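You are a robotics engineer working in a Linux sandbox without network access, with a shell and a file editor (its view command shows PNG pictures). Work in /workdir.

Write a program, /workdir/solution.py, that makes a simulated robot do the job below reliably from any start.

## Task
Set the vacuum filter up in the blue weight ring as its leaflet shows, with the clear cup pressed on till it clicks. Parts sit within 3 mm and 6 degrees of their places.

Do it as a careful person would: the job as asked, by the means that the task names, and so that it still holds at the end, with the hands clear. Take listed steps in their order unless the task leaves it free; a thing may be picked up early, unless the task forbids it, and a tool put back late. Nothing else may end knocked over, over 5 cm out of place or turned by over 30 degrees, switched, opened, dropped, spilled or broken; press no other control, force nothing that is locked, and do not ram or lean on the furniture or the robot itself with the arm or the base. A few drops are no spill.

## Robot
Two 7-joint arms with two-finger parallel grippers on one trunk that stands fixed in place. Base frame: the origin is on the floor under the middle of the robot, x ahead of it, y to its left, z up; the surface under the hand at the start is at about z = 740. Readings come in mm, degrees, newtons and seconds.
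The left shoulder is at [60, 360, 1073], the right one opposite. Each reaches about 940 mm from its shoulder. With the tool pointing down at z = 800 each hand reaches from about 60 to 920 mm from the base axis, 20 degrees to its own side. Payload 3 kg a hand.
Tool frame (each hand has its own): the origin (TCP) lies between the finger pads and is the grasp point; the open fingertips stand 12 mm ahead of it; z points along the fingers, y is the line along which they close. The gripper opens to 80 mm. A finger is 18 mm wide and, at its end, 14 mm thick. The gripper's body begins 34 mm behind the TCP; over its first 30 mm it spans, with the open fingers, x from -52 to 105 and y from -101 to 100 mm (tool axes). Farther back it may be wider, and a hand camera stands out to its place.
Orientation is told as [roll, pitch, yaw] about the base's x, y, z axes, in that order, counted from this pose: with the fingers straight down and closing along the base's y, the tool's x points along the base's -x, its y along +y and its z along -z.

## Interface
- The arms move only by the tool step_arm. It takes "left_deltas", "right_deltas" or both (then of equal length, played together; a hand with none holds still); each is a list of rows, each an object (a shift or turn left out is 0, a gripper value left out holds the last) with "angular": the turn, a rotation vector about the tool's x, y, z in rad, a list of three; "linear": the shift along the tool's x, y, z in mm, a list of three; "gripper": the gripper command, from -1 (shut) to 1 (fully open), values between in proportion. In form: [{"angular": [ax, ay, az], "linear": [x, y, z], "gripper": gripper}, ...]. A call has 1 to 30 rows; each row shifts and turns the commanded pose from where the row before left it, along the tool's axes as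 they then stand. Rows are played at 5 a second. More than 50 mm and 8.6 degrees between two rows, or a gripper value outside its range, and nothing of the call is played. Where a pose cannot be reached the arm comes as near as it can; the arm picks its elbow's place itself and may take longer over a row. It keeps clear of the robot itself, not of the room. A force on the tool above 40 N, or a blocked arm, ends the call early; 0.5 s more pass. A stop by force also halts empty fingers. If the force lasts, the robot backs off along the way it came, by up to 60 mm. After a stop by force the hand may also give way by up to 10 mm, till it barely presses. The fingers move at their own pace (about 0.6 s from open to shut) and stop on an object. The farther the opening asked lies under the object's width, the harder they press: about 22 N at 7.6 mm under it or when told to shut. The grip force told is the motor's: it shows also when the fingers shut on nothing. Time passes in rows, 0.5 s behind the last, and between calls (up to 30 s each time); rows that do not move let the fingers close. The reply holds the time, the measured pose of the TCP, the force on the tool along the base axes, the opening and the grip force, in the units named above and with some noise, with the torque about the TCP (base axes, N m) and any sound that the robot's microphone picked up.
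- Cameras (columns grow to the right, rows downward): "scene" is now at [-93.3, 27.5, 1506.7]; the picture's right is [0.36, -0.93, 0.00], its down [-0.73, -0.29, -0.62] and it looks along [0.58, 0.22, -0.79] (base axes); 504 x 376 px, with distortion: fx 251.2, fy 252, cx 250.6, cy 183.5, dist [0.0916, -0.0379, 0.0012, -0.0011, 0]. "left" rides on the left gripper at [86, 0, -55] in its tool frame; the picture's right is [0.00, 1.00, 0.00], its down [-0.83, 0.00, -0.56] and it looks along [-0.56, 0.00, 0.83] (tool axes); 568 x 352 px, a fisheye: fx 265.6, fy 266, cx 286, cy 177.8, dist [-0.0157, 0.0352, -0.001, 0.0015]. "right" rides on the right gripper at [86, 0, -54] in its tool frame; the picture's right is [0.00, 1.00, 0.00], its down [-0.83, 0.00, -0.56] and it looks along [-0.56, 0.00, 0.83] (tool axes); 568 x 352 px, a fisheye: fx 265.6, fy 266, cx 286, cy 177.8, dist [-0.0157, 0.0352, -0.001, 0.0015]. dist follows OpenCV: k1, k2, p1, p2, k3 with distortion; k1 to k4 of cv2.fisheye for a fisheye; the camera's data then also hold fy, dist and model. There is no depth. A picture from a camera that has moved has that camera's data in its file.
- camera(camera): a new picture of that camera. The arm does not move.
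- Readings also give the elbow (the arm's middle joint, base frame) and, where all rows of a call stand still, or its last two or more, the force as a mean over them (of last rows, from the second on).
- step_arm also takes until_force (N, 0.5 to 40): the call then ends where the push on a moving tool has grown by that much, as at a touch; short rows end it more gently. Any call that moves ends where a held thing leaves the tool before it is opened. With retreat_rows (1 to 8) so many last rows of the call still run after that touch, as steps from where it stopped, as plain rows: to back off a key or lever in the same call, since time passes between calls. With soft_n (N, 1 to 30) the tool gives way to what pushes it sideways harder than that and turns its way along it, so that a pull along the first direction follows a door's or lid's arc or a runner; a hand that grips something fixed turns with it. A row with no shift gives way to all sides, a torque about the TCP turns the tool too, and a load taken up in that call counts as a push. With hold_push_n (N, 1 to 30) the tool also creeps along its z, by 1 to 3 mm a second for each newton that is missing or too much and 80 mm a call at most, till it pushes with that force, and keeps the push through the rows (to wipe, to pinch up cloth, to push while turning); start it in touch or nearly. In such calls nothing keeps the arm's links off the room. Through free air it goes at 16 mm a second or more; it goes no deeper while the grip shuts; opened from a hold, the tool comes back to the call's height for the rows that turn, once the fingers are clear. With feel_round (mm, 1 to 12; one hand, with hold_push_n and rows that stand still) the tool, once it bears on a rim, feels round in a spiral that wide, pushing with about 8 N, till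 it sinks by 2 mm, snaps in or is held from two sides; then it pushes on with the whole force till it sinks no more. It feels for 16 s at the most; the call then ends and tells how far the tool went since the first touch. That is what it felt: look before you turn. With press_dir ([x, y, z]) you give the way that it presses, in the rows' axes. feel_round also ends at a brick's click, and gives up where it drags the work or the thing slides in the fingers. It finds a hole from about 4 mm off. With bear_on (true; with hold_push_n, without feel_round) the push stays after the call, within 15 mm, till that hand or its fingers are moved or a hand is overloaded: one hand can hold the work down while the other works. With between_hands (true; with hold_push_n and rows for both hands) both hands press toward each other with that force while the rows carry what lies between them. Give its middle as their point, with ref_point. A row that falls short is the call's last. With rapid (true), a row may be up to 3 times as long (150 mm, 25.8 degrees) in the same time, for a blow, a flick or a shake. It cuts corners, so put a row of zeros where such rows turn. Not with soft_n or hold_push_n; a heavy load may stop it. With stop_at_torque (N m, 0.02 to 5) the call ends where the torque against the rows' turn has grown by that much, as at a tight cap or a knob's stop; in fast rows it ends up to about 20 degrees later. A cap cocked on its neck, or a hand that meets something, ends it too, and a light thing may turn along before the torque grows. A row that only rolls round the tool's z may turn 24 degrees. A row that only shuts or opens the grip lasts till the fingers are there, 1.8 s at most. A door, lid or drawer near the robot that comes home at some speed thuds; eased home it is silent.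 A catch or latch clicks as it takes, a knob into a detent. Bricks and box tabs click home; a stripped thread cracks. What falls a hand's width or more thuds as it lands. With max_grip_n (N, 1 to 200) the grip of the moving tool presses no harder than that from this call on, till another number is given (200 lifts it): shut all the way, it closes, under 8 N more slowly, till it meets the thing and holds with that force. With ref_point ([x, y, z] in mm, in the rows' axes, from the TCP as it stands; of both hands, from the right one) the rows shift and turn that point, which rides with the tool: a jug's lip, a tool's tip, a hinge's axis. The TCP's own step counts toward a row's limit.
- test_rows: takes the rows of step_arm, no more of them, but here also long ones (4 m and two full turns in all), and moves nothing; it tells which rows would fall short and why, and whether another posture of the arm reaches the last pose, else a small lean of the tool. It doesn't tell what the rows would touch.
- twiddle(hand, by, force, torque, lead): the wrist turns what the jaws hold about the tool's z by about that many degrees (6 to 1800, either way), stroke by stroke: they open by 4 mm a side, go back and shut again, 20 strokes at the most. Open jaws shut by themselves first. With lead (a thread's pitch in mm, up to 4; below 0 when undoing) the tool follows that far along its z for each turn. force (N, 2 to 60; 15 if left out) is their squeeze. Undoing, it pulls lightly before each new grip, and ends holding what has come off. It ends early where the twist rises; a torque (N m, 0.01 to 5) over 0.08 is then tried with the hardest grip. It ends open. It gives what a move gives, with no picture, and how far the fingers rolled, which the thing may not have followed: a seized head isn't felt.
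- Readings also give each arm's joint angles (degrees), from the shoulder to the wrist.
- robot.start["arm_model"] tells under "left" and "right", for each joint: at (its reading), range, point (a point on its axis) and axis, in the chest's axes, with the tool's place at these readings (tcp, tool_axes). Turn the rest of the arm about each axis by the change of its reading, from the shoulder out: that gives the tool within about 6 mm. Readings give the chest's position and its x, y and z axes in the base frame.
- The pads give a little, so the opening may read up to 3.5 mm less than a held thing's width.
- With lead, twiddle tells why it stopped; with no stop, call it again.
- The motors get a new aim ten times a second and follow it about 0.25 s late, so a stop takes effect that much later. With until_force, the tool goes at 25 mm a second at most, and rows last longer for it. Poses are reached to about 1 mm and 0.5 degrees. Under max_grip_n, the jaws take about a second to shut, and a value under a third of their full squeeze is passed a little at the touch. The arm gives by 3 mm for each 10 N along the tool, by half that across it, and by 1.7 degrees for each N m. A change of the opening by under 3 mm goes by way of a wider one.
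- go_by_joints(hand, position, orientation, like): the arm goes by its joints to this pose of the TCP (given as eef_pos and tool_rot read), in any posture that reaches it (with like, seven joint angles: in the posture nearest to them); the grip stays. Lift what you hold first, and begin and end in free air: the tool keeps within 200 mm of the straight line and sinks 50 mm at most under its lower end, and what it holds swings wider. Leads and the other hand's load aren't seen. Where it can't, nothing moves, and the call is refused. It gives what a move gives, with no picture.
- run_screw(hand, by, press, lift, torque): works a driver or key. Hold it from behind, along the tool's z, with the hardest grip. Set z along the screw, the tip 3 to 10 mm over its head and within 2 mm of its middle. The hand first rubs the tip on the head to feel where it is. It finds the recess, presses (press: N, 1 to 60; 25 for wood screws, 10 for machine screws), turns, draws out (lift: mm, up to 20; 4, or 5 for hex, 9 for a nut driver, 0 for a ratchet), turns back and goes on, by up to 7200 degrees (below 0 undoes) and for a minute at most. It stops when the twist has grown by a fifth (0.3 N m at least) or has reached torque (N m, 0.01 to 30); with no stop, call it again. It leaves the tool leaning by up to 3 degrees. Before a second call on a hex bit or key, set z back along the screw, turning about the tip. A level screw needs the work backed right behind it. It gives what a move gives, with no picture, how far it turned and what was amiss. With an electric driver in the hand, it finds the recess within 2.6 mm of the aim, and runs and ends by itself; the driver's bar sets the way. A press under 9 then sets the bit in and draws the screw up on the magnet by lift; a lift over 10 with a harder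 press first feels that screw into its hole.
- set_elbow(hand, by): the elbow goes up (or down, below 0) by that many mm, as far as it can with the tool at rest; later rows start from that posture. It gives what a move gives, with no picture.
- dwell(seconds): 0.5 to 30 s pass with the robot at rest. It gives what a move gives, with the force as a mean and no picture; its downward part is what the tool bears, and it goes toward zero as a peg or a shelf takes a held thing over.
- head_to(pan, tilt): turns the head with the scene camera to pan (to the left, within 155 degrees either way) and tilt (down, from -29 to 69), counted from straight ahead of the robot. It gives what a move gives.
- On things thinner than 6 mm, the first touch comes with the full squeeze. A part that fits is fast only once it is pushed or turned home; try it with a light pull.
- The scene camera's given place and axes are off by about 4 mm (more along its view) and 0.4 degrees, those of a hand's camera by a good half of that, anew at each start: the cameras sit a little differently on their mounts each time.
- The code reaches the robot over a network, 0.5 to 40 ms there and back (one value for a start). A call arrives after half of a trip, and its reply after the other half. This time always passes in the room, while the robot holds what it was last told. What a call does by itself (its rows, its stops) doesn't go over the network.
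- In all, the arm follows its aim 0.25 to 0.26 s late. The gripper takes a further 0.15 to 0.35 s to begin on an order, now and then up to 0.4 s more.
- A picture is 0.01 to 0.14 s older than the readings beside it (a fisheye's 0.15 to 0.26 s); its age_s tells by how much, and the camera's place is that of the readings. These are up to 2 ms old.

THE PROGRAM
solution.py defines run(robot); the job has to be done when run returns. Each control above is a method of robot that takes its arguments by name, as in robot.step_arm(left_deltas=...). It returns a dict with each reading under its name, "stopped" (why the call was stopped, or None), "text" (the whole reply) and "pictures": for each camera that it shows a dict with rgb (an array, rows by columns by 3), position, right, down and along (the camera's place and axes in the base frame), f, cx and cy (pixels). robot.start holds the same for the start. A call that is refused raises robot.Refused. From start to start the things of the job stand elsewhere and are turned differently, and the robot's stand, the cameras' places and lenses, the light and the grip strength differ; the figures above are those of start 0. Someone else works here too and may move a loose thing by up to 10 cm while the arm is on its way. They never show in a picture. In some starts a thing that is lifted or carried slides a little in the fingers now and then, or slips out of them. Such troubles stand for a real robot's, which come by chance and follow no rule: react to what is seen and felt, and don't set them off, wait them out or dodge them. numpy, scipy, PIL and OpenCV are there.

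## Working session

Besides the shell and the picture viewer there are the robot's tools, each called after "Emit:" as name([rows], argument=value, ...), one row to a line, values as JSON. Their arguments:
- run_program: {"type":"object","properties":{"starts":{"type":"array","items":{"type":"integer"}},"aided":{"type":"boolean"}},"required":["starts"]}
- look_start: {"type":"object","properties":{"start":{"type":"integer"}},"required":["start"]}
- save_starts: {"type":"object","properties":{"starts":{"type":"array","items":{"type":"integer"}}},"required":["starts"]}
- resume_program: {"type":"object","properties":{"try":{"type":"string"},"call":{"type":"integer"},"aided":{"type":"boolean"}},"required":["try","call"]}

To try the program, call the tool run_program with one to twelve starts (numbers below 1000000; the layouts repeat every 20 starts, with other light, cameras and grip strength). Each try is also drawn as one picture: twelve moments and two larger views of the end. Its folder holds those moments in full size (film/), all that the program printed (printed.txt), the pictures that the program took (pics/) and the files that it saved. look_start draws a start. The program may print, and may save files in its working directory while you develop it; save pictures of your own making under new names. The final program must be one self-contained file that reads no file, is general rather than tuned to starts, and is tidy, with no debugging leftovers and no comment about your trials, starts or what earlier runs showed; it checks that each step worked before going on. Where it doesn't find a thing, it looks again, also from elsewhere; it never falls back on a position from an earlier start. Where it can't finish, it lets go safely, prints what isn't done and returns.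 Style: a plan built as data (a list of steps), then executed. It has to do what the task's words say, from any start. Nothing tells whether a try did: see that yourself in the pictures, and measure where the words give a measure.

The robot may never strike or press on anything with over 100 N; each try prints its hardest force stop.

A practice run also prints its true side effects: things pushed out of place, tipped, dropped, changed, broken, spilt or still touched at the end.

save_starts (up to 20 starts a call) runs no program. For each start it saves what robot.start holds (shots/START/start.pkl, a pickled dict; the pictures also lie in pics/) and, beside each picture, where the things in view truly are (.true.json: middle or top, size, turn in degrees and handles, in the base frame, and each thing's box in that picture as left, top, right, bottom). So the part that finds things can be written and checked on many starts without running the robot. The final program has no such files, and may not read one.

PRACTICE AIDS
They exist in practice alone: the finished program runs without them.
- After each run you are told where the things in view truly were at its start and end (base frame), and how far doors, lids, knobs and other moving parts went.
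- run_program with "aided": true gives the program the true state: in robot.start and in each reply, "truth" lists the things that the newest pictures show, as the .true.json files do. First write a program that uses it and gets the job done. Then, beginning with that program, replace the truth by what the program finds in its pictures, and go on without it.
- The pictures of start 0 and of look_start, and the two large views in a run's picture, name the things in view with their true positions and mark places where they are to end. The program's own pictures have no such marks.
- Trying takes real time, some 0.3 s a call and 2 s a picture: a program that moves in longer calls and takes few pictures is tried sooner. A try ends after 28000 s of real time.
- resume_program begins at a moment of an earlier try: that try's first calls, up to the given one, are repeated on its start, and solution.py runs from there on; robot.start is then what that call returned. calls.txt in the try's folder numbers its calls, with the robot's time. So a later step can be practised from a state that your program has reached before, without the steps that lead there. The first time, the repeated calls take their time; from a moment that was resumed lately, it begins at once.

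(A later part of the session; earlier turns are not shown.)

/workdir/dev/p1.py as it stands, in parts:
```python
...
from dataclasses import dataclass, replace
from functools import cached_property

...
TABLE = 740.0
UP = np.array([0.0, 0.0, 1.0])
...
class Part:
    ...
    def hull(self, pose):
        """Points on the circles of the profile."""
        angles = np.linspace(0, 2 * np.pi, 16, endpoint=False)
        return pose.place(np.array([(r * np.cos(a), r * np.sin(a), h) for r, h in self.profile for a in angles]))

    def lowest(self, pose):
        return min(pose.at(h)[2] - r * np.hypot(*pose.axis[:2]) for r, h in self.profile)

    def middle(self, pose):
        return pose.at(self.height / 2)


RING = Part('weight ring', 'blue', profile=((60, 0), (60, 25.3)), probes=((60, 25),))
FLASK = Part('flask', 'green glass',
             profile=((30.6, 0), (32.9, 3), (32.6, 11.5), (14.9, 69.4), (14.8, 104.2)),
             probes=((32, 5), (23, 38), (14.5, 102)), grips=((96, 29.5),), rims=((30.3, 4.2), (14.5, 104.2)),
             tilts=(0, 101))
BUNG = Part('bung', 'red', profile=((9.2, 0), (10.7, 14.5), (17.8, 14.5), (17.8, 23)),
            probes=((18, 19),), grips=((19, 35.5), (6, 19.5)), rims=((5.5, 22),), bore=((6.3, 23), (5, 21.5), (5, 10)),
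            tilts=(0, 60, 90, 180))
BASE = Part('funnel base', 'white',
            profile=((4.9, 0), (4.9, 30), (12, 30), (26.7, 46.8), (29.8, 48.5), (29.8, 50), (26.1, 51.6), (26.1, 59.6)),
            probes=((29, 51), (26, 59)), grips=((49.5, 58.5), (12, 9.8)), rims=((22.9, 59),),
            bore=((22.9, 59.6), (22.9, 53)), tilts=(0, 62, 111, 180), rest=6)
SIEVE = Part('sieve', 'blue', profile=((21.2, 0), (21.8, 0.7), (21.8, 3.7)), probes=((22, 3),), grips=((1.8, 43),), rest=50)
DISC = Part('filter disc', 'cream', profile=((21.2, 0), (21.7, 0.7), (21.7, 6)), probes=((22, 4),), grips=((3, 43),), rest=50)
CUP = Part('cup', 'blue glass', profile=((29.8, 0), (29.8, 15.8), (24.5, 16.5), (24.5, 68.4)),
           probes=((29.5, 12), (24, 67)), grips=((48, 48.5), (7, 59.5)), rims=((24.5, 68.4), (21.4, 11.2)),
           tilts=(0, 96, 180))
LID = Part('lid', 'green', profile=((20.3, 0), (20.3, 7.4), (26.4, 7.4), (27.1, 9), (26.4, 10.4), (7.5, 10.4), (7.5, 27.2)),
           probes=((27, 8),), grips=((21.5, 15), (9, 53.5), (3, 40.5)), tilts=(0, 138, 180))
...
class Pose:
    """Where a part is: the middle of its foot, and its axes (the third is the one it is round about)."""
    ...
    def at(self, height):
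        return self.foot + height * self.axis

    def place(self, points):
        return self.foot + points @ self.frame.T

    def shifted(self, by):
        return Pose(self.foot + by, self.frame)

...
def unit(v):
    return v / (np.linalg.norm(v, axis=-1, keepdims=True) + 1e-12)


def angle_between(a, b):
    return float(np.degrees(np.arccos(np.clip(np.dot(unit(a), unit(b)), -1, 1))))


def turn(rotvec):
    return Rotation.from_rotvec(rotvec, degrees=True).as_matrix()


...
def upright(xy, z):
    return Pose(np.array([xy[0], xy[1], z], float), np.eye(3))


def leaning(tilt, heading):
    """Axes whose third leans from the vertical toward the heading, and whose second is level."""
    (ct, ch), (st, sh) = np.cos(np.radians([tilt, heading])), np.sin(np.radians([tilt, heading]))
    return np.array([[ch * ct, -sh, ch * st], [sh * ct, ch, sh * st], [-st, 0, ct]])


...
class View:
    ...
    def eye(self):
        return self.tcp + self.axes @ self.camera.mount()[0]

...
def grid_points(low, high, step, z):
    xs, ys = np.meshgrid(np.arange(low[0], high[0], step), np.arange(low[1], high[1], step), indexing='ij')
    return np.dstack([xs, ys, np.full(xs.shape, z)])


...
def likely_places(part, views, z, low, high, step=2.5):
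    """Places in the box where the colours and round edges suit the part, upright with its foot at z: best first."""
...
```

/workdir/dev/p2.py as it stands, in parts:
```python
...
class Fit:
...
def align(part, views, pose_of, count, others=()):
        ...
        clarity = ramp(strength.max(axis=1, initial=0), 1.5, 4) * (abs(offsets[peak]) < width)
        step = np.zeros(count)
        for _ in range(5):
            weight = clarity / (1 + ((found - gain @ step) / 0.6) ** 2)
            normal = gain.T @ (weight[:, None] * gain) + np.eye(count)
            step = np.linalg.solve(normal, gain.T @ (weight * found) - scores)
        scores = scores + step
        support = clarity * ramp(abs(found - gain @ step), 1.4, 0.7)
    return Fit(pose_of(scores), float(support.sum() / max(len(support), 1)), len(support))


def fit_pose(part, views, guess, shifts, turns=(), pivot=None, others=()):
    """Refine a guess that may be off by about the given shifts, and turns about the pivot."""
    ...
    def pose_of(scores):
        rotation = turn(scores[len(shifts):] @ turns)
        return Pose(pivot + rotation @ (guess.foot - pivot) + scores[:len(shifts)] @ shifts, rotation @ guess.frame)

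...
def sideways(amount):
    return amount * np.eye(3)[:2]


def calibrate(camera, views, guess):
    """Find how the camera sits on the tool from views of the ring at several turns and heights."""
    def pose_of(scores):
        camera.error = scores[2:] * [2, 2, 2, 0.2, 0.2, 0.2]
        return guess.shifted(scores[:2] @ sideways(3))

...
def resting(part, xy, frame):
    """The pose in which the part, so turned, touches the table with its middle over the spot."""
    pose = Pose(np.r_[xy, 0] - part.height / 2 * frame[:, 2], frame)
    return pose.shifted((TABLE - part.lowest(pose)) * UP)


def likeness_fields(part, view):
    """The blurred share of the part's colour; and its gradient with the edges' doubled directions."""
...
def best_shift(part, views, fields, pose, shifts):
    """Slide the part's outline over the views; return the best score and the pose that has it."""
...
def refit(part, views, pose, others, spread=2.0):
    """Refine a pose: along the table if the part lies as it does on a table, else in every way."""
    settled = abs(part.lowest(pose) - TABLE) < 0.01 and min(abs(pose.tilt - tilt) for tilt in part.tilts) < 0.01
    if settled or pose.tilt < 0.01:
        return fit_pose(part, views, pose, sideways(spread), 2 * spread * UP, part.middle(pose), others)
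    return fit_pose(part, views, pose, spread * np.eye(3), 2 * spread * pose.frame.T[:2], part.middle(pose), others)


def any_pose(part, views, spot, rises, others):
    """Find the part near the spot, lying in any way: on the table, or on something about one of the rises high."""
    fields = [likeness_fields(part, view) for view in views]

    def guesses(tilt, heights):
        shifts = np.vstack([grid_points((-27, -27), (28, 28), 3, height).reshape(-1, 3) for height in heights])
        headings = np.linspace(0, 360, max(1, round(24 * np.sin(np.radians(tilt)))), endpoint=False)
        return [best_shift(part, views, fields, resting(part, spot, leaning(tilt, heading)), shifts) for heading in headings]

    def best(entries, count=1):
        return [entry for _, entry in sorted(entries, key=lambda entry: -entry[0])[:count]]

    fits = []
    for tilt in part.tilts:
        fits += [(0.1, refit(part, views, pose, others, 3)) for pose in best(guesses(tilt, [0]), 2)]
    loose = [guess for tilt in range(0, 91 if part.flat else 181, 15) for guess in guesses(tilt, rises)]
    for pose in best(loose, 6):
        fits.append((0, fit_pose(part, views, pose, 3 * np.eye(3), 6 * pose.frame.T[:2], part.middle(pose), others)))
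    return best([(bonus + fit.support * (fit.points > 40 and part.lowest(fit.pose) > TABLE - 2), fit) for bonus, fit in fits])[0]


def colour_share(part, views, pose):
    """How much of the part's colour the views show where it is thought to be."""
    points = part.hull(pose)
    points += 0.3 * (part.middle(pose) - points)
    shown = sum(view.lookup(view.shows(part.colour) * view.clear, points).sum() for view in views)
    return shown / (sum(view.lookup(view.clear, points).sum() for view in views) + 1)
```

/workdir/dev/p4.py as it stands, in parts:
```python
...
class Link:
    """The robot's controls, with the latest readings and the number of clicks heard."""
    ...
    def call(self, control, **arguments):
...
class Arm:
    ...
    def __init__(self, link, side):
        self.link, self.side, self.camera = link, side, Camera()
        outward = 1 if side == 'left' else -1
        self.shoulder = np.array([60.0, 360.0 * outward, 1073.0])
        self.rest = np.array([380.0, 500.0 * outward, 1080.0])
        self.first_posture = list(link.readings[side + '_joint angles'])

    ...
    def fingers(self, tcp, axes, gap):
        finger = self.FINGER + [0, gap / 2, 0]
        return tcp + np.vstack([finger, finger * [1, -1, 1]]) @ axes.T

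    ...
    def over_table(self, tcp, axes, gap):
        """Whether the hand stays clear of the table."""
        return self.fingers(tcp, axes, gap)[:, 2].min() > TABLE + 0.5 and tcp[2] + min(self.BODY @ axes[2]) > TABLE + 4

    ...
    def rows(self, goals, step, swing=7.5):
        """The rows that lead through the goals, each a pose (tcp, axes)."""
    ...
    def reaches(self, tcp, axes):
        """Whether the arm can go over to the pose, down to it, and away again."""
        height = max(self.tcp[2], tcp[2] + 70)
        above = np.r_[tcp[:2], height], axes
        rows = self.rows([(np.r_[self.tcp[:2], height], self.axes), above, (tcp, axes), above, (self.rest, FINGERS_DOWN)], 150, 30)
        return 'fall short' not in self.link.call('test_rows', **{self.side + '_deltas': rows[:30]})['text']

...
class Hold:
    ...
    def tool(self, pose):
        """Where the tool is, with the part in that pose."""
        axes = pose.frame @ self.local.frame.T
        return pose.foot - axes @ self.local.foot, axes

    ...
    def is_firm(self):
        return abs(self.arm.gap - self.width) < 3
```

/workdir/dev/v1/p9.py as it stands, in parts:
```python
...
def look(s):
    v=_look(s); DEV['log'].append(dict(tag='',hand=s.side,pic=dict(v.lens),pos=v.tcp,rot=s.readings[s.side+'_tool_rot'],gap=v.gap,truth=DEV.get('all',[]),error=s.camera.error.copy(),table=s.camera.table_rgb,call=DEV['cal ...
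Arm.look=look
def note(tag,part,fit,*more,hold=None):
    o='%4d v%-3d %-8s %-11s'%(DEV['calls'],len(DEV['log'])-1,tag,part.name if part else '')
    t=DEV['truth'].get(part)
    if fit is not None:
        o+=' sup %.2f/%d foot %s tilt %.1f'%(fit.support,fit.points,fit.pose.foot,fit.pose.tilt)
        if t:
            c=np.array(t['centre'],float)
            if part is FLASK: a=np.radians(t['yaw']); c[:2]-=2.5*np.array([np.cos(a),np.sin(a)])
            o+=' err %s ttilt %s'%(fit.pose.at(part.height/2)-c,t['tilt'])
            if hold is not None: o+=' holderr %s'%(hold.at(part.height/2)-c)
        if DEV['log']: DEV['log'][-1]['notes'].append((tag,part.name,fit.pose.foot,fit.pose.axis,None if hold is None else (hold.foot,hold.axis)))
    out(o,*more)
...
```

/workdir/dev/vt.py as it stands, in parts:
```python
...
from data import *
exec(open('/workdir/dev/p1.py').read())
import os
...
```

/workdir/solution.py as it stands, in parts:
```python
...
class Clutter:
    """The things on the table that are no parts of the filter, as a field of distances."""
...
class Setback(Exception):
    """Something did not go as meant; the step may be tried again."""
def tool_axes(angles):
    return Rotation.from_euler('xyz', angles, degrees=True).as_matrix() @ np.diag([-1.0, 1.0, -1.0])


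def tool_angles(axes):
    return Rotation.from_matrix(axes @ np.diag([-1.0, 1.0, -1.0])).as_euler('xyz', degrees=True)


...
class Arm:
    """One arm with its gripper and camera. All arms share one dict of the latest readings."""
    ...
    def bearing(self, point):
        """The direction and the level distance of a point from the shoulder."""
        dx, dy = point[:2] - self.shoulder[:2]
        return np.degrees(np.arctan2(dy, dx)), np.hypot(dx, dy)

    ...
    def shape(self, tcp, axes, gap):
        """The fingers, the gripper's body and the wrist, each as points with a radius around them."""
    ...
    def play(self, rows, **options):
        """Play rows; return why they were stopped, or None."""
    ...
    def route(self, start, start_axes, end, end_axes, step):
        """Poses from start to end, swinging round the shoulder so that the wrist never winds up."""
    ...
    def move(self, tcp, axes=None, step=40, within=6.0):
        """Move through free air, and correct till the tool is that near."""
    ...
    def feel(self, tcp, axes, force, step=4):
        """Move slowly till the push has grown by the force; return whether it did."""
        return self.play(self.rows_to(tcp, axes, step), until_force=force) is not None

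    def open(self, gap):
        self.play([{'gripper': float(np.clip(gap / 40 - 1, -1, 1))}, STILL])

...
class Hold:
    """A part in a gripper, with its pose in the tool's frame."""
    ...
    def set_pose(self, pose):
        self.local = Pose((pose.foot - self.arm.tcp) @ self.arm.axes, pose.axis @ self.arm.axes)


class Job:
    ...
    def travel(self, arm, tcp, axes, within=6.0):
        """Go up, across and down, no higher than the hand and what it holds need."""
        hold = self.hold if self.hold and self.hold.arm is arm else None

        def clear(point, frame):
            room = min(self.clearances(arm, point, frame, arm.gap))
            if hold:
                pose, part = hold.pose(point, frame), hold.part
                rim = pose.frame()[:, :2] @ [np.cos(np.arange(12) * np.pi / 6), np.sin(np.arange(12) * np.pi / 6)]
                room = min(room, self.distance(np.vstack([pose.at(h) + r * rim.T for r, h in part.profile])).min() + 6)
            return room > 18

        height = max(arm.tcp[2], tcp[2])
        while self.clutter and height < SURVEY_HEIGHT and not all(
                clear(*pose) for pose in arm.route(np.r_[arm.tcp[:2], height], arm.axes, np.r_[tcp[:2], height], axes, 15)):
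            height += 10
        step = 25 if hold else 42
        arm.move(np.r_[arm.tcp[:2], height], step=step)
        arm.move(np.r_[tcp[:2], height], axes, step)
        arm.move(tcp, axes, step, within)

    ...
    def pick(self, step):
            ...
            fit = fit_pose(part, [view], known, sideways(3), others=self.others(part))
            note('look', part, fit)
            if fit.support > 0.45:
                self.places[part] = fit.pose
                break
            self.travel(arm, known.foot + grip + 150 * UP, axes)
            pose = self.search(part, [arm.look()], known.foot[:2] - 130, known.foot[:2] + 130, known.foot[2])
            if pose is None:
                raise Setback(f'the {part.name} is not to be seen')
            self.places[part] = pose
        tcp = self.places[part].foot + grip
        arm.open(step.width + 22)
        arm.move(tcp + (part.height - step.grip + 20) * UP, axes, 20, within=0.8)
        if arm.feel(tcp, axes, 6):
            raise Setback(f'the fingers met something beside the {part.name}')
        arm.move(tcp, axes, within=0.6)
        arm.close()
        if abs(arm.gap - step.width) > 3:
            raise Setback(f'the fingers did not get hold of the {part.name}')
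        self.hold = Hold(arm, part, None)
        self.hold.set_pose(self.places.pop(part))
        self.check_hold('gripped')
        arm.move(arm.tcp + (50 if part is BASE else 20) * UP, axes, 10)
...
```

```bash
cd /workdir; python3 - <<'E'
s=open('dev/p2.py').read()
a=s.index("def any_pose("); b=s.index("def colour_share")
s=s[:a]+'''def any_pose(part, views, spot, rises, others, propped):
    """Find the part near the spot, lying in any way: on the table or, where propped allows, about one of the rises higher."""
    fields = [likeness_fields(part, view) for view in views]

    def best_guesses(tilts, heights, count):
        shifts = np.vstack([grid_points((-27, -27), (28, 28), 3, height).reshape(-1, 3) for height in heights])
        guesses = [best_shift(part, views, fields, resting(part, spot, leaning(tilt, heading)), shifts) for tilt in tilts
                   for heading in np.linspace(0, 360, max(1, round(24 * np.sin(np.radians(tilt)))), endpoint=False)]
        return [pose for _, pose in sorted(guesses, key=lambda guess: -guess[0])[:count]]

    fits = [(refit(part, views, pose, others, 3), 0.1) for tilt in part.tilts for pose in best_guesses([tilt], [0], 2)]
    for pose in best_guesses(range(0, 91 if part.flat else 181, 15), rises, 6):
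        fit = fit_pose(part, views, pose, 3 * np.eye(3), 6 * pose.frame.T[:2], part.middle(pose), others)
        if part.lowest(fit.pose) > TABLE - 2 and propped(fit.pose):
            fits.append((fit, 0))
    return max(fits, key=lambda entry: entry[0].support + entry[1])[0]


'''+s[b:]
s=s.replace("""    return Fit(pose_of(scores), float(support.sum() / max(len(support), 1)), len(support))""","""    return Fit(pose_of(scores), float(support.sum() / max(len(support), 30)), len(support))""")
open('dev/p2.py','w').write(s)
s=open('dev/p1.py').read()
s=s.replace("tilts=(0, 101)","tilts=(0, 92, 101)")
open('dev/p1.py','w').write(s)
E
cat > dev/p5.py <<'E'


# ------------------------------------------------------------------------------------ the bench

SURVEY = {'left': ((380, 320), (620, 320), (620, 40)), 'right': ((380, 40), (380, -240), (620, -240))}
SAFE_HEIGHT = 1070
WORK_AREA = np.array([200, -520]), np.array([880, 560])


class Bench:
    """What is known of the table, and how the arms get about over it."""

    def __init__(self, robot):
        self.link = Link(robot)
        self.arms = [Arm(self.link, side) for side in ('left', 'right')]
        self.places = {}        # part: its pose, if it is in no hand and has not gone astray
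        self.astray = {}        # part: the point near which it has to be looked for
        self.laid_out = {}      # part: its pose at the beginning
        self.stack = [RING]     # the parts that are in place, from the bottom up
        self.hold = None
        self.clutter = None

    def lose(self, part, near):
        self.places.pop(part, None)
        self.astray[part] = np.array(near)

    def seat(self, step):
        return self.places[step.onto].shifted(step.seat * UP)

    def top(self):
        return max(self.places[part].at(part.height)[2] for part in self.stack)

    def others(self, part):
        """The parts that may hide this one."""
        known = dict(self.places)
        if self.hold:
            known[self.hold.part] = self.hold.pose()
        return [(other, pose) for other, pose in known.items() if other is not part and 'glass' not in other.colour]

    def distance(self, points, spare=()):
        """How far each point is from the clutter and from the parts, each taken as a row of columns."""
        nearest = self.clutter.distance(points)
        for part, pose in self.places.items():
            if part not in spare:
                radii, heights = np.array(part.profile if pose.tilt > 20 else [(part.radius, part.height)]).T
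                centres = pose.at(heights[:, None])
                aside = np.linalg.norm(points[:, None, :2] - centres[:, :2], axis=-1) - radii - 6 * (part is FLASK)
                above = points[:, None, 2] - centres[:, 2] - radii * np.hypot(*pose.axis[:2])
                outside = np.hypot(np.maximum(aside, 0), np.maximum(above, 0))
                nearest = np.minimum(nearest, np.min(outside + np.minimum(np.maximum(aside, above), 0), axis=1))
        return nearest

    def strain(self, arm, tcp, axes, gap, close=()):
        """How bad a pose of the hand is; close lists parts, with their poses, that the fingers are to work at."""
        effort = arm.effort(tcp, axes)
        if effort == np.inf or not arm.over_table(tcp, axes, gap):
            return np.inf
        for number, (points, radius) in enumerate(arm.shape(tcp, axes, gap)):
            room = self.distance(points, [part for part, _ in close]).min() - radius
            effort += (max(0, (12, 22, 30)[number] - room) / 6) ** 2 + 30 * (room < 2)
            if number > 0:
                room = min([points[:, 2].min() - TABLE - radius]
                           + [part.distance(pose, points).min() for part, pose in close])
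                effort += (max(0, 14 - room) / 4) ** 2 if room > 3 else np.inf
        return effort

    def travel(self, arm, tcp, axes):
        """Go up, across and down, no higher than the hand and what it holds need."""
        hold = self.hold if self.hold and self.hold.arm is arm else None

        def clear(point, frame):
            bodies = arm.shape(point, frame, arm.gap) + (((hold.part.hull(hold.pose(point, frame)), 0),) if hold else ())
            return all(min(self.distance(points).min(), points[:, 2].min() - TABLE) - radius > 18 for points, radius in bodies)

        height = max(arm.tcp[2], tcp[2])
        while self.clutter and height < SAFE_HEIGHT and not all(clear(*pose) for pose in arm.route(
                (np.r_[arm.tcp[:2], height], arm.axes), (np.r_[tcp[:2], height], axes), 15)):
            height += 8
        step = 30 if hold else 42
        arm.move(np.r_[arm.tcp[:2], height], step=step)
        arm.move(np.r_[tcp[:2], height], axes, step)
        arm.move(tcp, axes, step)

    def withdraw(self, arm):
        """Take the arm aside, by its joints if its wrist has got into a corner."""
        if np.linalg.norm(arm.tcp - arm.rest) > 20:
            if abs(self.link.readings[arm.side + '_joint angles'][4]) < 120:
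                self.travel(arm, arm.rest, FINGERS_DOWN)
            else:
                arm.play(arm.rows([(np.r_[arm.tcp[:2], SAFE_HEIGHT + 30], arm.axes)], 40))
                self.link.call('go_by_joints', hand=arm.side, position=arm.rest.tolist(), orientation=[0, 0, 0],
                               like=arm.first_posture)

    def make_way(self, arm):
        for other in self.arms:
            if other is not arm:
                self.withdraw(other)

    def best_reachable(self, options):
        """Of options (cost, arm, tcp, axes, ...), the cheapest that its arm can get to, or None."""
        for option in sorted((option for option in options if option[0] < np.inf), key=lambda option: option[0])[:12]:
            arm, tcp, axes = option[1:4]
            self.make_way(arm)
            if arm.reaches(tcp, axes):
                return option
            note('unreach', None, None, arm.side, tcp, tool_angles(axes), self.link.readings['text'][:170])
        return None

    def free_spot(self):
        """The roomiest place on the table between the arms."""
        xs = [pose.foot[0] for pose in self.laid_out.values()]
        spots = grid_points((max(min(xs) + 40, 400), -220), (max(xs), 260), 15, TABLE + 10).reshape(-1, 3)
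        room = np.minimum(self.distance(spots), 110) + 0.4 * np.minimum(self.distance(spots + 60 * UP), 150)
        return spots[np.argmax(room - 0.1 * np.linalg.norm(spots[:, :2] - [500, 0], axis=1)), :2]


# --------------------------------------------------------------------------------------- looking

def overview(bench):
    """Pictures of the whole work area."""
    views = []
    for arm in bench.arms:
        if not (bench.hold and bench.hold.arm is arm):
            bench.make_way(arm)
            for spot in SURVEY[arm.side]:
                bench.travel(arm, np.r_[spot, SAFE_HEIGHT], tool_axes([0, 8, 0]))
                views.append(arm.look())
    return views


def look_at(bench, point, height, count):
    """Pictures of a point from several sides, taken from about that height over it."""
    views = []
    for _ in range(count):
        options = []
        for arm, twist, rise, back in product(bench.arms, range(-120, 121, 30), (0, 40, 80, 130), (40, 110)):
            if not (bench.hold and bench.hold.arm is arm):
                axes = tool_axes([0, 0, arm.bearing(point)[0] + twist])
                tcp = point + back * axes[:, 0] + (height + rise) * UP
                again = sum(12 * max(0, view.axes[:, 0] @ axes[:, 0]) ** 2 for view in views)
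                cost = rise / 20 + back / 35 + again + 3 * (np.linalg.norm(arm.tcp - arm.rest) < 20)
                options.append((cost + bench.strain(arm, tcp, axes, 80), arm, tcp, axes))
        option = bench.best_reachable(options)
        if option:
            _, arm, tcp, axes = option[:4]
            bench.travel(arm, tcp, axes)
            views.append(arm.look())
    return views


def calibrate_at_ring(bench, arm):
    """Find how the camera sits on this hand; return whether the ring was there to do it with."""
    bench.make_way(arm)
    ring = bench.places[RING]
    heading, distance = arm.bearing(ring.foot)
    spot = ring.foot[:2] - max(0, distance - 690) * unit(ring.foot[:2] - arm.shoulder[:2])
    views = []
    for twist, height in ((-45, 260), (-45, 145), (45, 145), (45, 260)):
        bench.travel(arm, np.r_[spot, TABLE + height], tool_axes([0, 0, heading + twist]))
        views.append(arm.look())
    fit = calibrate(arm.camera, views, ring)
    note('cal', RING, fit, arm.camera.error)
    if fit.support > 0.7:
        bench.places[RING] = fit.pose
    else:
        arm.camera.error = np.zeros(6)
    return fit.support > 0.7


def survey(bench):
    """Find all parts and the clutter, and calibrate the hand cameras."""
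    for arm in bench.arms:
        arm.move(np.r_[arm.tcp[:2], max(arm.tcp[2], SAFE_HEIGHT)])
        arm.open(80)
    views, places = overview(bench), {}
    for part in [RING] + [step.part for step in PLAN]:
        z, found = TABLE + part.rest, []
        for score, xy in likely_places(part, views, z, *WORK_AREA)[:3]:
            fit = fit_pose(part, views, upright(xy, z), sideways(4))
            found.append((score + fit.support, fit.pose))
        if not found:
            raise Setback(f'the {part.name} is not to be seen')
        places[part] = max(found, key=lambda entry: entry[0])[1]
    bench.places, bench.clutter = places, Clutter(views, places)
    if not all(calibrate_at_ring(bench, arm) for arm in bench.arms[::-1]):
        raise Setback('the weight ring is not where it was seen')
    for step in PLAN:
        places[step.part] = fit_pose(step.part, views, places[step.part], sideways(2)).pose
    bench.laid_out = dict(places)


def suspects(bench, part, views, low, high):
    """Spots in the box where the part may stand or lie, best first."""
    size = min(part.radius, 0.45 * part.height + 8)
    lying = replace(part, probes=((0.8 * size, size),))
    found = [entry for shape, z in {(part, TABLE), (part, TABLE + part.rest), (lying, TABLE)}
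             for entry in likely_places(shape, views, z, low, high)[:4]]
    spots = [pose.foot[:2] for other, pose in bench.places.items() if other is not RING and not other.rest]
    known = len(spots)
    for _, xy in sorted(found, key=lambda entry: 0.4 * (bench.clutter.distance(np.r_[entry[1], TABLE + 10][None])[0] == 0) - entry[0]):
        if all(np.linalg.norm(xy - spot) > 25 for spot in spots):
            spots.append(xy)
    return spots[known:]


def identify(bench, part, spot, rises=None):
    """Look closely whether the part is at the spot, in whatever pose; if so, note its place."""
    if rises is None:
        raised = [pose for other, pose in bench.laid_out.items() if other.rest] + [bench.places.get(RING, bench.laid_out[RING])]
        rises = range(0, 57 if any(np.linalg.norm(spot - pose.foot[:2]) < 75 for pose in raised) else 15, 7)
    views = look_at(bench, np.r_[spot, TABLE + rises[0]], max(part.height + 50, 125), 3)
    if not views:
        return False
    fit = any_pose(part, views, spot, rises, bench.others(part), lambda pose: bench.distance(part.hull(pose)).min() < 12)
    share = colour_share(part, views, fit.pose)
    note('identify', part, fit, 'at', spot, 'share %.2f' % share)
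    if fit.support < part.sure + 0.1 * ('glass' not in part.colour) or share < 0.2:
        return False
    bench.places[part] = upright(fit.pose.foot, fit.pose.foot[2]) if fit.pose.tilt < 2.5 else fit.pose
    del bench.astray[part]
    return True


def find(bench, step):
    """Look for a part that has gone astray: on the stack, around where it was last, then all over the table."""
    part, near = step.part, bench.astray[step.part]
    if step.onto in bench.stack and np.linalg.norm(near[:2] - bench.seat(step).foot[:2]) < 60:
        seat = bench.seat(step).foot
        if identify(bench, part, seat[:2], np.arange(seat[2], bench.top() + 8, 6) - TABLE):
            return
    tried = []
    for everywhere in (False, True):
        views = overview(bench) if everywhere else look_at(bench, np.r_[near[:2], TABLE], 270, 3)
        box = WORK_AREA if everywhere else (near[:2] - 200, near[:2] + 200)
        spots = [spot for spot in suspects(bench, part, views, *box) if all(np.linalg.norm(spot - old) > 20 for old in tried)]
        for spot in spots[:4 if everywhere else 2]:
            tried.append(spot)
            if identify(bench, part, spot):
                return
    raise Setback(f'the {part.name} is not to be found')


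def check_seated(bench, step, views):
    """Whether the views show the part in its place; if so, note exactly where."""
    part, seat, others = step.part, bench.seat(step), bench.others(step.part)
    fit = fit_pose(part, views, seat, 1.5 * np.eye(3), sideways(2.5), part.middle(seat), others)
    note('placed', part, fit, 'off', part.middle(fit.pose) - part.middle(seat))
    if fit.support < part.sure or np.linalg.norm(part.middle(fit.pose) - part.middle(seat)) > 2.6 or fit.pose.tilt > 5:
        return False
    bench.places[part] = fit_pose(part, views, seat, sideways(1.5), others=others).pose
    return True


def check_stack(bench):
    """Find the ring again, and count parts that are no longer in place on it as astray."""
    ring = bench.places[RING]
    views = look_at(bench, ring.foot, bench.top() - TABLE + 70, 2)
    fit = fit_pose(RING, views, ring, sideways(3), others=bench.others(RING))
    if fit.support < RING.sure:
        views = overview(bench)
        fit = max((fit_pose(RING, views, upright(xy, TABLE), sideways(4))
                   for _, xy in likely_places(RING, views, TABLE, *WORK_AREA)[:3]), key=lambda fit: fit.support, default=fit)
    note('ring', RING, fit)
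    if fit.support < RING.sure:
        raise Setback('the weight ring is not to be found')
    for part in bench.stack:
        bench.places[part] = bench.places[part].shifted(fit.pose.foot - ring.foot)
    if np.linalg.norm(fit.pose.foot - ring.foot) > 10:
        views = look_at(bench, fit.pose.foot, bench.top() - TABLE + 70, 2)
    while len(bench.stack) > 1 and not check_seated(bench, PLAN[len(bench.stack) - 2], views):
        bench.lose(bench.stack.pop(), fit.pose.foot)


# -------------------------------------------------------------------------------------- handling

def ways_to_hold(arm, part, band, lean):
    """Holds by that band with the tool leaning so much from the part's axis, the deepest first."""
    height, width = band
    axes = tool_axes([0, lean, 0])
    for ahead in (3.5, 6, 8.5, 10.8):
        tcp = height * UP - ahead * axes[:, 2]
        if part.distance(upright((0, 0), 0), arm.fingers(tcp, axes, width + 4)).min() > 1.2:
            yield ahead, Hold(arm, part, width, Pose(-tcp @ axes, axes.T))


def ways_to_seat(bench, step, hold, spacing=10):
    """Options (cost, arm, tcp, axes) with which the held part stands in its place."""
    if hold.width != step.part.grips[0][1]:
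        return []
    close = [(part, bench.places[part]) for part in bench.stack]
    tools = [hold.tool(bench.seat(step).spun(spin)) for spin in range(0, 360, spacing)]
    return [(bench.strain(hold.arm, *tool, hold.opening, close), hold.arm, *tool) for tool in tools]


def least_tilted(hold, spot):
    """The most upright pose in which the hand can let go of the part on the table."""
    poses = []
    for pitch, drop in product(range(-70, 71, 10), (0, 8)):
        pose = resting(hold.part, spot, tool_axes([0, pitch, 0]) @ hold.local.frame).shifted(drop * UP)
        if hold.arm.over_table(*hold.tool(pose.shifted(-4 * UP * (not hold.part.flat))), hold.opening):
            poses.append((pose.tilt + drop, pose))
    return min(poses, key=lambda entry: entry[0], default=(0, None))[1]


def choose_hold(bench, step):
    """The hold with which the part goes straight to its place, or else gets as upright as may be."""
    part, pose = step.part, bench.places[step.part]
    if part.flat and pose.tilt > 90:
        pose = Pose(pose.at(part.height), pose.frame @ FINGERS_DOWN)
    pose = Pose(pose.foot, leaning(pose.tilt, np.degrees(np.arctan2(pose.axis[1], pose.axis[0]))))
    options, least = [], np.inf
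    for direct in (True, False):
        leans = range(-60, 61, 10) if direct else range(-180, 180, 10)
        for lean, arm, band in product(sorted([0] if part.flat else leans, key=abs), bench.arms, part.grips[:1 if direct else None]):
            penalty = (lean / 10) ** 2 / (1 + pose.tilt / 10)
            for ahead, hold in ways_to_hold(arm, part, band, lean) if penalty < least + 3 or not direct else ():
                spun = [pose.spun(spin) for spin in range(0, 360, 10) if abs(pose.spun(spin).frame[2, 1]) < 0.12]
                takes = [(bench.strain(arm, *hold.tool(p), hold.opening, [(part, p)]), p) for p in spun]
                if min(cost for cost, _ in takes) < np.inf:
                    if direct:
                        after = penalty + min(option[0] for option in ways_to_seat(bench, step, hold, 30))
                    else:
                        down = least_tilted(hold, pose.foot[:2])
                        after = down.tilt if down else np.inf
                    options += [(cost + after + ahead, arm, *hold.tool(p), hold, p) for cost, p in takes]
                    least = min(least, min(cost for cost, _ in takes) + after)
        option = bench.best_reachable([option for option in options if option[0] < (90 if direct else np.inf)])
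        if option:
            note('grasp', part, None, 'direct', direct, option[1].side, 'cost %.1f' % option[0], tool_angles(option[3]).round(), 'lean %.0f' % angle_between(option[4].local.axis, -UP), option[4].width)
            return option[4:]
        options = []
    raise Setback(f'no hand gets at the {part.name}')


def take(bench, step):
    """Come down over the part, measure it twice on the way, grip it and lift it."""
    part = step.part
    hold, pose = choose_hold(bench, step)
    arm, views = hold.arm, []
    tcp, axes = hold.tool(pose)
    clear = part.hull(pose)[:, 2].max() + 8 - arm.fingers(tcp, axes, 0)[:, 2].min()
    bench.travel(arm, tcp + (clear + 45) * UP, axes)
    for rise in (clear + 45, clear):
        arm.move(hold.tool(pose)[0] + rise * UP, axes, 20, within=2)
        views.append(arm.look())
        fit = refit(part, views[-1:], pose, bench.others(part))
        note('look', part, fit)
        if fit.points > 40 and fit.support < part.sure:
            bench.lose(part, pose.foot)
            raise Setback(f'the {part.name} is no longer where it was')
        fit = refit(part, views, pose, bench.others(part))
        pose = Pose(fit.pose.foot, pose.frame if pose.tilt < 0.01 else fit.pose.frame)
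    bench.lose(part, pose.foot)
    tcp, axes = hold.tool(pose)
    arm.open(hold.opening)
    arm.move(tcp + clear * UP, axes, 20, within=0.8)
    if arm.feel(tcp, axes, 6):
        raise Setback(f'the fingers met something beside the {part.name}')
    arm.move(tcp, axes, within=0.6)
    arm.close()
    if not hold.is_firm():
        raise Setback(f'the fingers did not get hold of the {part.name} (gap {arm.gap})')
    hold.set_pose(pose)
    hold.local.foot[1] = 0
    bench.hold = hold
    del bench.astray[part]
    arm.move(arm.tcp + (50 if part is BASE else 20) * UP, axes, 12)


def measure_hold(bench, view, trust):
    """See how the part sits in the fingers: it may have slid down, or, unless trust prevails, have shifted or turned."""
    hold = bench.hold
    if not hold.is_firm():
        raise Setback(f'the {hold.part.name} has slipped')
    pose, others, (x, y, z) = hold.pose(), bench.others(hold.part), hold.arm.axes.T
    slid = fit_pose(hold.part, [view], pose.shifted(-3 * UP), [3.5 * UP], others=others)
    free = fit_pose(hold.part, [view], slid.pose, [2 * x, 0.7 * y, 2 * z], [4 * y, 1.5 * x], hold.arm.tcp, others)
    moved = np.linalg.norm((free.pose.foot - slid.pose.foot)[:2]) > 2 or angle_between(free.pose.axis, pose.axis) > 3.5
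    fit = free if not trust or moved and free.support > slid.support + 0.1 else slid
    note('slid', hold.part, slid, 'by', slid.pose.foot - pose.foot, hold=pose)
    note('free', hold.part, free, 'by', free.pose.foot - slid.pose.foot, 'USED' * (fit is free))
    if fit.support > hold.part.sure:
        hold.set_pose(fit.pose)


def let_go(bench):
    """Open the hand and lift it clear; the part counts as astray till it has been seen."""
    hold, bench.hold = bench.hold, None
    bench.lose(hold.part, hold.part.middle(hold.pose()))
    hold.arm.open(hold.opening)
    hold.arm.move(hold.arm.tcp + 55 * UP, step=15)


def set_aside(bench):
    """Put the held part down on a free spot, as upright as the hand allows."""
    hold, spot = bench.hold, bench.free_spot()
    pose = least_tilted(hold, spot) or resting(hold.part, spot, hold.pose().frame)
    poses = [resting(hold.part, spot, leaning(0, heading) @ pose.frame).shifted((hold.part.lowest(pose) - TABLE) * UP)
             for heading in range(0, 360, 15)]
    option = bench.best_reachable([(bench.strain(hold.arm, *hold.tool(pose), hold.opening), hold.arm, *hold.tool(pose))
                                   for pose in poses])
    tcp, axes = option[2:] if option else hold.tool(resting(hold.part, spot, hold.pose().frame))
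    note('aside', hold.part, None, spot, 'tilt %.0f' % pose.tilt, tool_angles(axes).round(), option and option[0])
    bench.travel(hold.arm, tcp + 25 * UP, axes)
    hold.arm.feel(tcp - 2 * UP, axes, 3)
    let_go(bench)


def lower_into_place(bench, step, axes, trust):
    """Line the part up over its seat and feel it down; return whether it went all the way."""
    hold, part, arm = bench.hold, step.part, bench.hold.arm

    def levelled():
        """The tool's pose with the part upright in its place; a plate is let go with the fingertips on the rim."""
        axis = axes @ hold.local.axis
        frame = turn(angle_between(axis, UP) * unit(np.cross(axis, UP))) @ axes
        seat = bench.seat(step).foot
        aim = seat + np.r_[np.clip(bench.places[RING].foot[:2] - seat[:2], -0.5, 0.5), 0]
        tcp = aim - frame @ hold.local.foot
        return np.r_[tcp[:2], max(tcp[2], bench.places[BASE].at(BASE.height)[2] + arm.FINGERTIP)] if part.flat else tcp, frame

    entry = 0 if part.flat else bench.top() - bench.seat(step).foot[2]
    tcp, axes = levelled()
    bench.travel(arm, tcp + (entry + 22) * UP, axes)
    view = arm.look()
    measure_hold(bench, view, trust)
    fit = fit_pose(step.onto, [view], bench.places[step.onto], sideways(1.5), others=bench.others(step.onto))
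    note('target', step.onto, fit)
    if fit.points > 40:
        if fit.support < 0.75 * step.onto.sure:
            raise Setback(f'the {step.onto.name} is no longer where it was')
        if trust or hold.arm.axes[2, 2] < -0.9:
            bench.places[step.onto] = fit.pose
    tcp, axes = levelled()
    arm.move(tcp + (entry + 4) * UP, axes, 10, within=0.5)
    touched = entry > 12 and arm.feel(tcp + 5 * UP, axes, step.push, 4)
    if entry > 12 and not touched:
        arm.move(tcp + 5 * UP, axes, within=0.5)
    touched = touched or arm.feel(tcp - 6 * UP, axes, step.push, 3)
    if touched and step.clicks and not bench.link.clicks:
        arm.feel(arm.tcp - 8 * UP, axes, 15, 2)
    note('down', part, None, 'off', arm.tcp - tcp, touched, 'clicks', bench.link.clicks)
    if touched and arm.tcp[2] - tcp[2] > 2.5 and not part.flat:
        measure_hold(bench, arm.look(), trust)
        tcp, axes = levelled()
    return touched and arm.tcp[2] - tcp[2] < 2.5 or step.clicks and bench.link.clicks > 0


def set_in_place(bench, step):
    """Bring the held part to its seat, let go and check; if the hold does not allow that, put it down for a new one."""
    arm = bench.hold.arm
    option = bench.best_reachable([(cost + (angle_between(axes[:, 1], arm.axes[:, 1]) / 100) ** 2, arm, tcp, axes)
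                                   for cost, arm, tcp, axes in ways_to_seat(bench, step, bench.hold)])
    if option is None:
        set_aside(bench)
        return
    bench.link.clicks = 0
    for attempt in range(3):
        if lower_into_place(bench, step, option[3], trust=attempt == 0):
            break
        arm.move(arm.tcp + 20 * UP, step=10)
    else:
        set_aside(bench)
        raise Setback(f'the {step.part.name} does not go into its place')
    let_go(bench)
    if not (check_seated(bench, step, [arm.look()])
            or check_seated(bench, step, look_at(bench, bench.seat(step).foot, step.part.height + 70, 2))):
        raise Setback(f'the {step.part.name} does not sit right')
    del bench.astray[step.part]
    bench.stack.append(step.part)


def regroup(bench):
    """After a setback: note what has slipped, lift the hands clear and see what still stands."""
    if bench.hold and not bench.hold.is_firm():
        bench.lose(bench.hold.part, bench.hold.arm.tcp)
        bench.hold = None
    for arm in bench.arms:
        if arm.tcp[2] < SAFE_HEIGHT - 20:
            if not (bench.hold and bench.hold.arm is arm):
                arm.open(arm.gap + 16)
            arm.play(arm.rows([(arm.tcp + 60 * UP, arm.axes)], 15))
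        if not (bench.hold and bench.hold.arm is arm):
            arm.open(80)
    if bench.laid_out:
        check_stack(bench)


# -------------------------------------------------------------------------------------- the plan

@dataclass(frozen=True)
class Step:
    part: Part
    onto: Part
    seat: float             # height of the part's foot over the foot of the part that it goes onto
    push: float             # force with which it is set down
    clicks: bool = False


PLAN = (
    Step(FLASK, onto=RING, seat=8, push=5),
    Step(BUNG, onto=FLASK, seat=90, push=6),
    Step(BASE, onto=BUNG, seat=-7, push=6),
    Step(SIEVE, onto=BASE, seat=53, push=3),
    Step(DISC, onto=BASE, seat=57, push=3),
    Step(CUP, onto=BASE, seat=51, push=12, clicks=True),
    Step(LID, onto=CUP, seat=61, push=4),
)
SPARE_ROUNDS = 14


def advance(bench):
    """Do what the first open step of the plan needs next."""
    step = PLAN[len(bench.stack) - 1]
    if bench.hold and bench.hold.part is not step.part:
        set_aside(bench)
    if step.part in bench.astray:
        find(bench, step)
        pose, seat = bench.places[step.part], bench.seat(step)
        if np.linalg.norm(pose.foot - seat.foot) < 2.6 and pose.tilt < 5 and (bench.link.clicks or not step.clicks):
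            bench.places[step.part] = upright(pose.foot, seat.foot[2])
            bench.stack.append(step.part)
            return
    if not bench.hold:
        take(bench, step)
    set_in_place(bench, step)


def run(robot):
    bench, troubled = Bench(robot), False
    for _ in range(len(PLAN) + SPARE_ROUNDS):
        try:
            if troubled:
                regroup(bench)
            if not bench.laid_out:
                survey(bench)
            advance(bench)
            troubled = False
        except Setback as setback:
            print('Setback:', setback)
            note('setback', None, None, setback)
            troubled = True
        if len(bench.stack) > len(PLAN):
            break
    for arm in bench.arms:
        try:
            if bench.hold and bench.hold.arm is arm:
                set_aside(bench)
            bench.withdraw(arm)
        except Setback as setback:
            print('Setback:', setback)
    undone = [step.part.name for step in PLAN if step.part not in bench.stack]
    print('Not in place: ' + ', '.join(undone) if undone else 'The vacuum filter is set up.')
E
sed -i 's/^from functools import cached_property/from functools import cached_property\nfrom itertools import product/' dev/p1.py
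python3 - <<'E'
s=open('/workdir/dev/p9.py').read()
s=s.replace("DEV['log'][-1]['notes'].append((tag,part.name,fit.pose.foot,fit.pose.axis,None if hold is None else (hold.foot,hold.axis)))","DEV['log'][-1]['notes'].append((tag,part.name,fit.pose.foot,fit.pose.frame,None if hold is None else (hold.foot,hold.frame)))")
s=s.replace("s.readings[s.side","s.link.readings[s.side")
open('/workdir/dev/p9.py','w').write(s)
E
sh dev/mk.sh; python3 -m pyflakes solution.py 2>/dev/null | head
```

```text
(no output)
```

Emit:
run_program(starts=[41,43], aided=true)

```text
start 41: the program ran to its end; ended at 493 s after 321 calls; force stops 0; side effects: none; picture: runs/019_start41/film.png
truly, at the start (base frame, mm): flask weight ring middle [515.0, -54.0, 753.0], turned 176.0 degrees; side-arm flask middle [415.0, 103.0, 792.0], turned -68.0 degrees; rubber bung middle [311.0, -136.0, 751.0], turned 44.0 degrees; funnel base middle [589.0, -205.0, 776.0], turned -73.0 degrees; sieve plate middle [515.0, -228.0, 792.0], turned -73.0 degrees; filter disc middle [443.0, -251.0, 793.0], turned -73.0 degrees; funnel lid middle [340.0, 205.0, 753.0], turned 132.0 degrees; funnel cup middle [332.0, -44.0, 774.0], turned -104.0 degrees; slotted rotor middle [574.0, 280.0, 782.0], turned -90.0 degrees; shipping label middle [515.0, -450.0, 815.0], turned -90.0 degrees; vacuum filter leaflet middle [777.0, -33.0, 873.0], turned -87.0 degrees; pump vane middle [522.0, 280.0, 771.0], turned -90.0 degrees; pump vane middle [475.0, 280.0, 771.0], turned -90.0 degrees; funnel stand middle [515.0, -228.0, 765.0], turned -73.0 degrees; label feeder middle [541.0, -450.0, 777.0], turned -90.0 degrees; rotor stand middle [500.0, 280.0, 753.0], turned -90.0 degrees
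truly, at the end (base frame, mm): flask weight ring middle [515.0, -54.0, 753.0], turned 176.0 degrees; side-arm flask middle [515.0, -56.0, 800.0], turned -77.0 degrees; rubber bung middle [515.0, -53.0, 849.0], turned -16.0 degrees; funnel base middle [516.0, -53.0, 861.0], turned -63.0 degrees; filter disc middle [515.0, -53.0, 891.0], turned -43.0 degrees; funnel lid middle [515.0, -53.0, 956.0], turned 122.0 degrees; funnel cup middle [516.0, -53.0, 916.0], turned -114.0 degrees; shipping label middle [515.0, -450.0, 815.0], turned -90.0 degrees; heads jar middle [390.0, -485.0, 761.0], turned -90.0 degrees; inlet strainer middle [330.0, 490.0, 752.0], turned -90.0 degrees; brass thumb nut middle [395.0, 515.0, 748.0], turned -90.0 degrees; brass thumb nut middle [395.0, 455.0, 748.0], turned -90.0 degrees; main jar middle [390.0, -405.0, 761.0], turned -90.0 degrees; exhaust cap middle [330.0, 410.0, 755.0], turned -90.0 degrees; drive coupling middle [395.0, 390.0, 750.0], turned -90.0 degrees; cold pack middle [305.0, -440.0, 751.0], turned -90.0 degrees
truly, parts that move: brown carton left wall turns from 90 (shut) to 0 (open) degrees: 2 at the start, 2 to 2 on the way, 2 at the end; brown carton left bottom flap turns from 90 (shut) to 0 (open) degrees: 0 at the start, 0 to 0 on the way, 0 at the end
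The vacuum filter is set up.

start 43: the program ran to its end; ended at 440 s after 279 calls; force stops 0; side effects: none; picture: runs/019_start43/film.png
truly, at the start (base frame, mm): flask weight ring middle [542.0, -41.0, 753.0], turned -71.0 degrees; side-arm flask middle [427.0, 104.0, 792.0], turned 29.0 degrees; rubber bung middle [421.0, -87.0, 751.0], turned -22.0 degrees; funnel base middle [592.0, -214.0, 776.0], turned -98.0 degrees; sieve plate middle [515.0, -203.0, 792.0], turned -98.0 degrees; filter disc middle [441.0, -193.0, 793.0], turned -98.0 degrees; funnel lid middle [320.0, 135.0, 753.0], turned -162.0 degrees; funnel cup middle [318.0, -93.0, 774.0], turned 64.0 degrees; vacuum filter leaflet middle [754.0, -11.0, 873.0], turned -85.0 degrees; slotted rotor middle [574.0, 280.0, 782.0], turned -90.0 degrees; pump vane middle [522.0, 280.0, 771.0], turned -90.0 degrees; funnel stand middle [515.0, -203.0, 765.0], turned -98.0 degrees; pump vane middle [475.0, 280.0, 771.0], turned -90.0 degrees; rotor stand middle [500.0, 280.0, 753.0], turned -90.0 degrees; tails jar middle [420.0, -325.0, 761.0], turned -90.0 degrees; shipping label middle [515.0, -450.0, 815.0], turned -90.0 degrees
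truly, at the end (base frame, mm): flask weight ring middle [542.0, -41.0, 753.0], turned -71.0 degrees; side-arm flask middle [544.0, -40.0, 800.0], turned 18.0 degrees; rubber bung middle [542.0, -41.0, 849.0], turned -21.0 degrees; funnel base middle [542.0, -42.0, 861.0], turned -88.0 degrees; filter disc middle [542.0, -42.0, 891.0], turned -67.0 degrees; funnel lid middle [542.0, -42.0, 956.0], turned -172.0 degrees; funnel cup middle [542.0, -42.0, 916.0], turned 74.0 degrees; shipping label middle [515.0, -450.0, 815.0], turned -90.0 degrees; heads jar middle [390.0, -485.0, 761.0], turned -90.0 degrees; inlet strainer middle [330.0, 490.0, 752.0], turned -90.0 degrees; brass thumb nut middle [395.0, 515.0, 748.0], turned -90.0 degrees; brass thumb nut middle [395.0, 455.0, 748.0], turned -90.0 degrees; main jar middle [390.0, -405.0, 761.0], turned -90.0 degrees; exhaust cap middle [330.0, 410.0, 755.0], turned -90.0 degrees; cold pack middle [305.0, -440.0, 751.0], turned -90.0 degrees; drive coupling middle [395.0, 390.0, 750.0], turned -90.0 degrees
truly, parts that move: brown carton left wall turns from 90 (shut) to 0 (open) degrees: 2 at the start, 2 to 2 on the way, 2 at the end
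The vacuum filter is set up.
```

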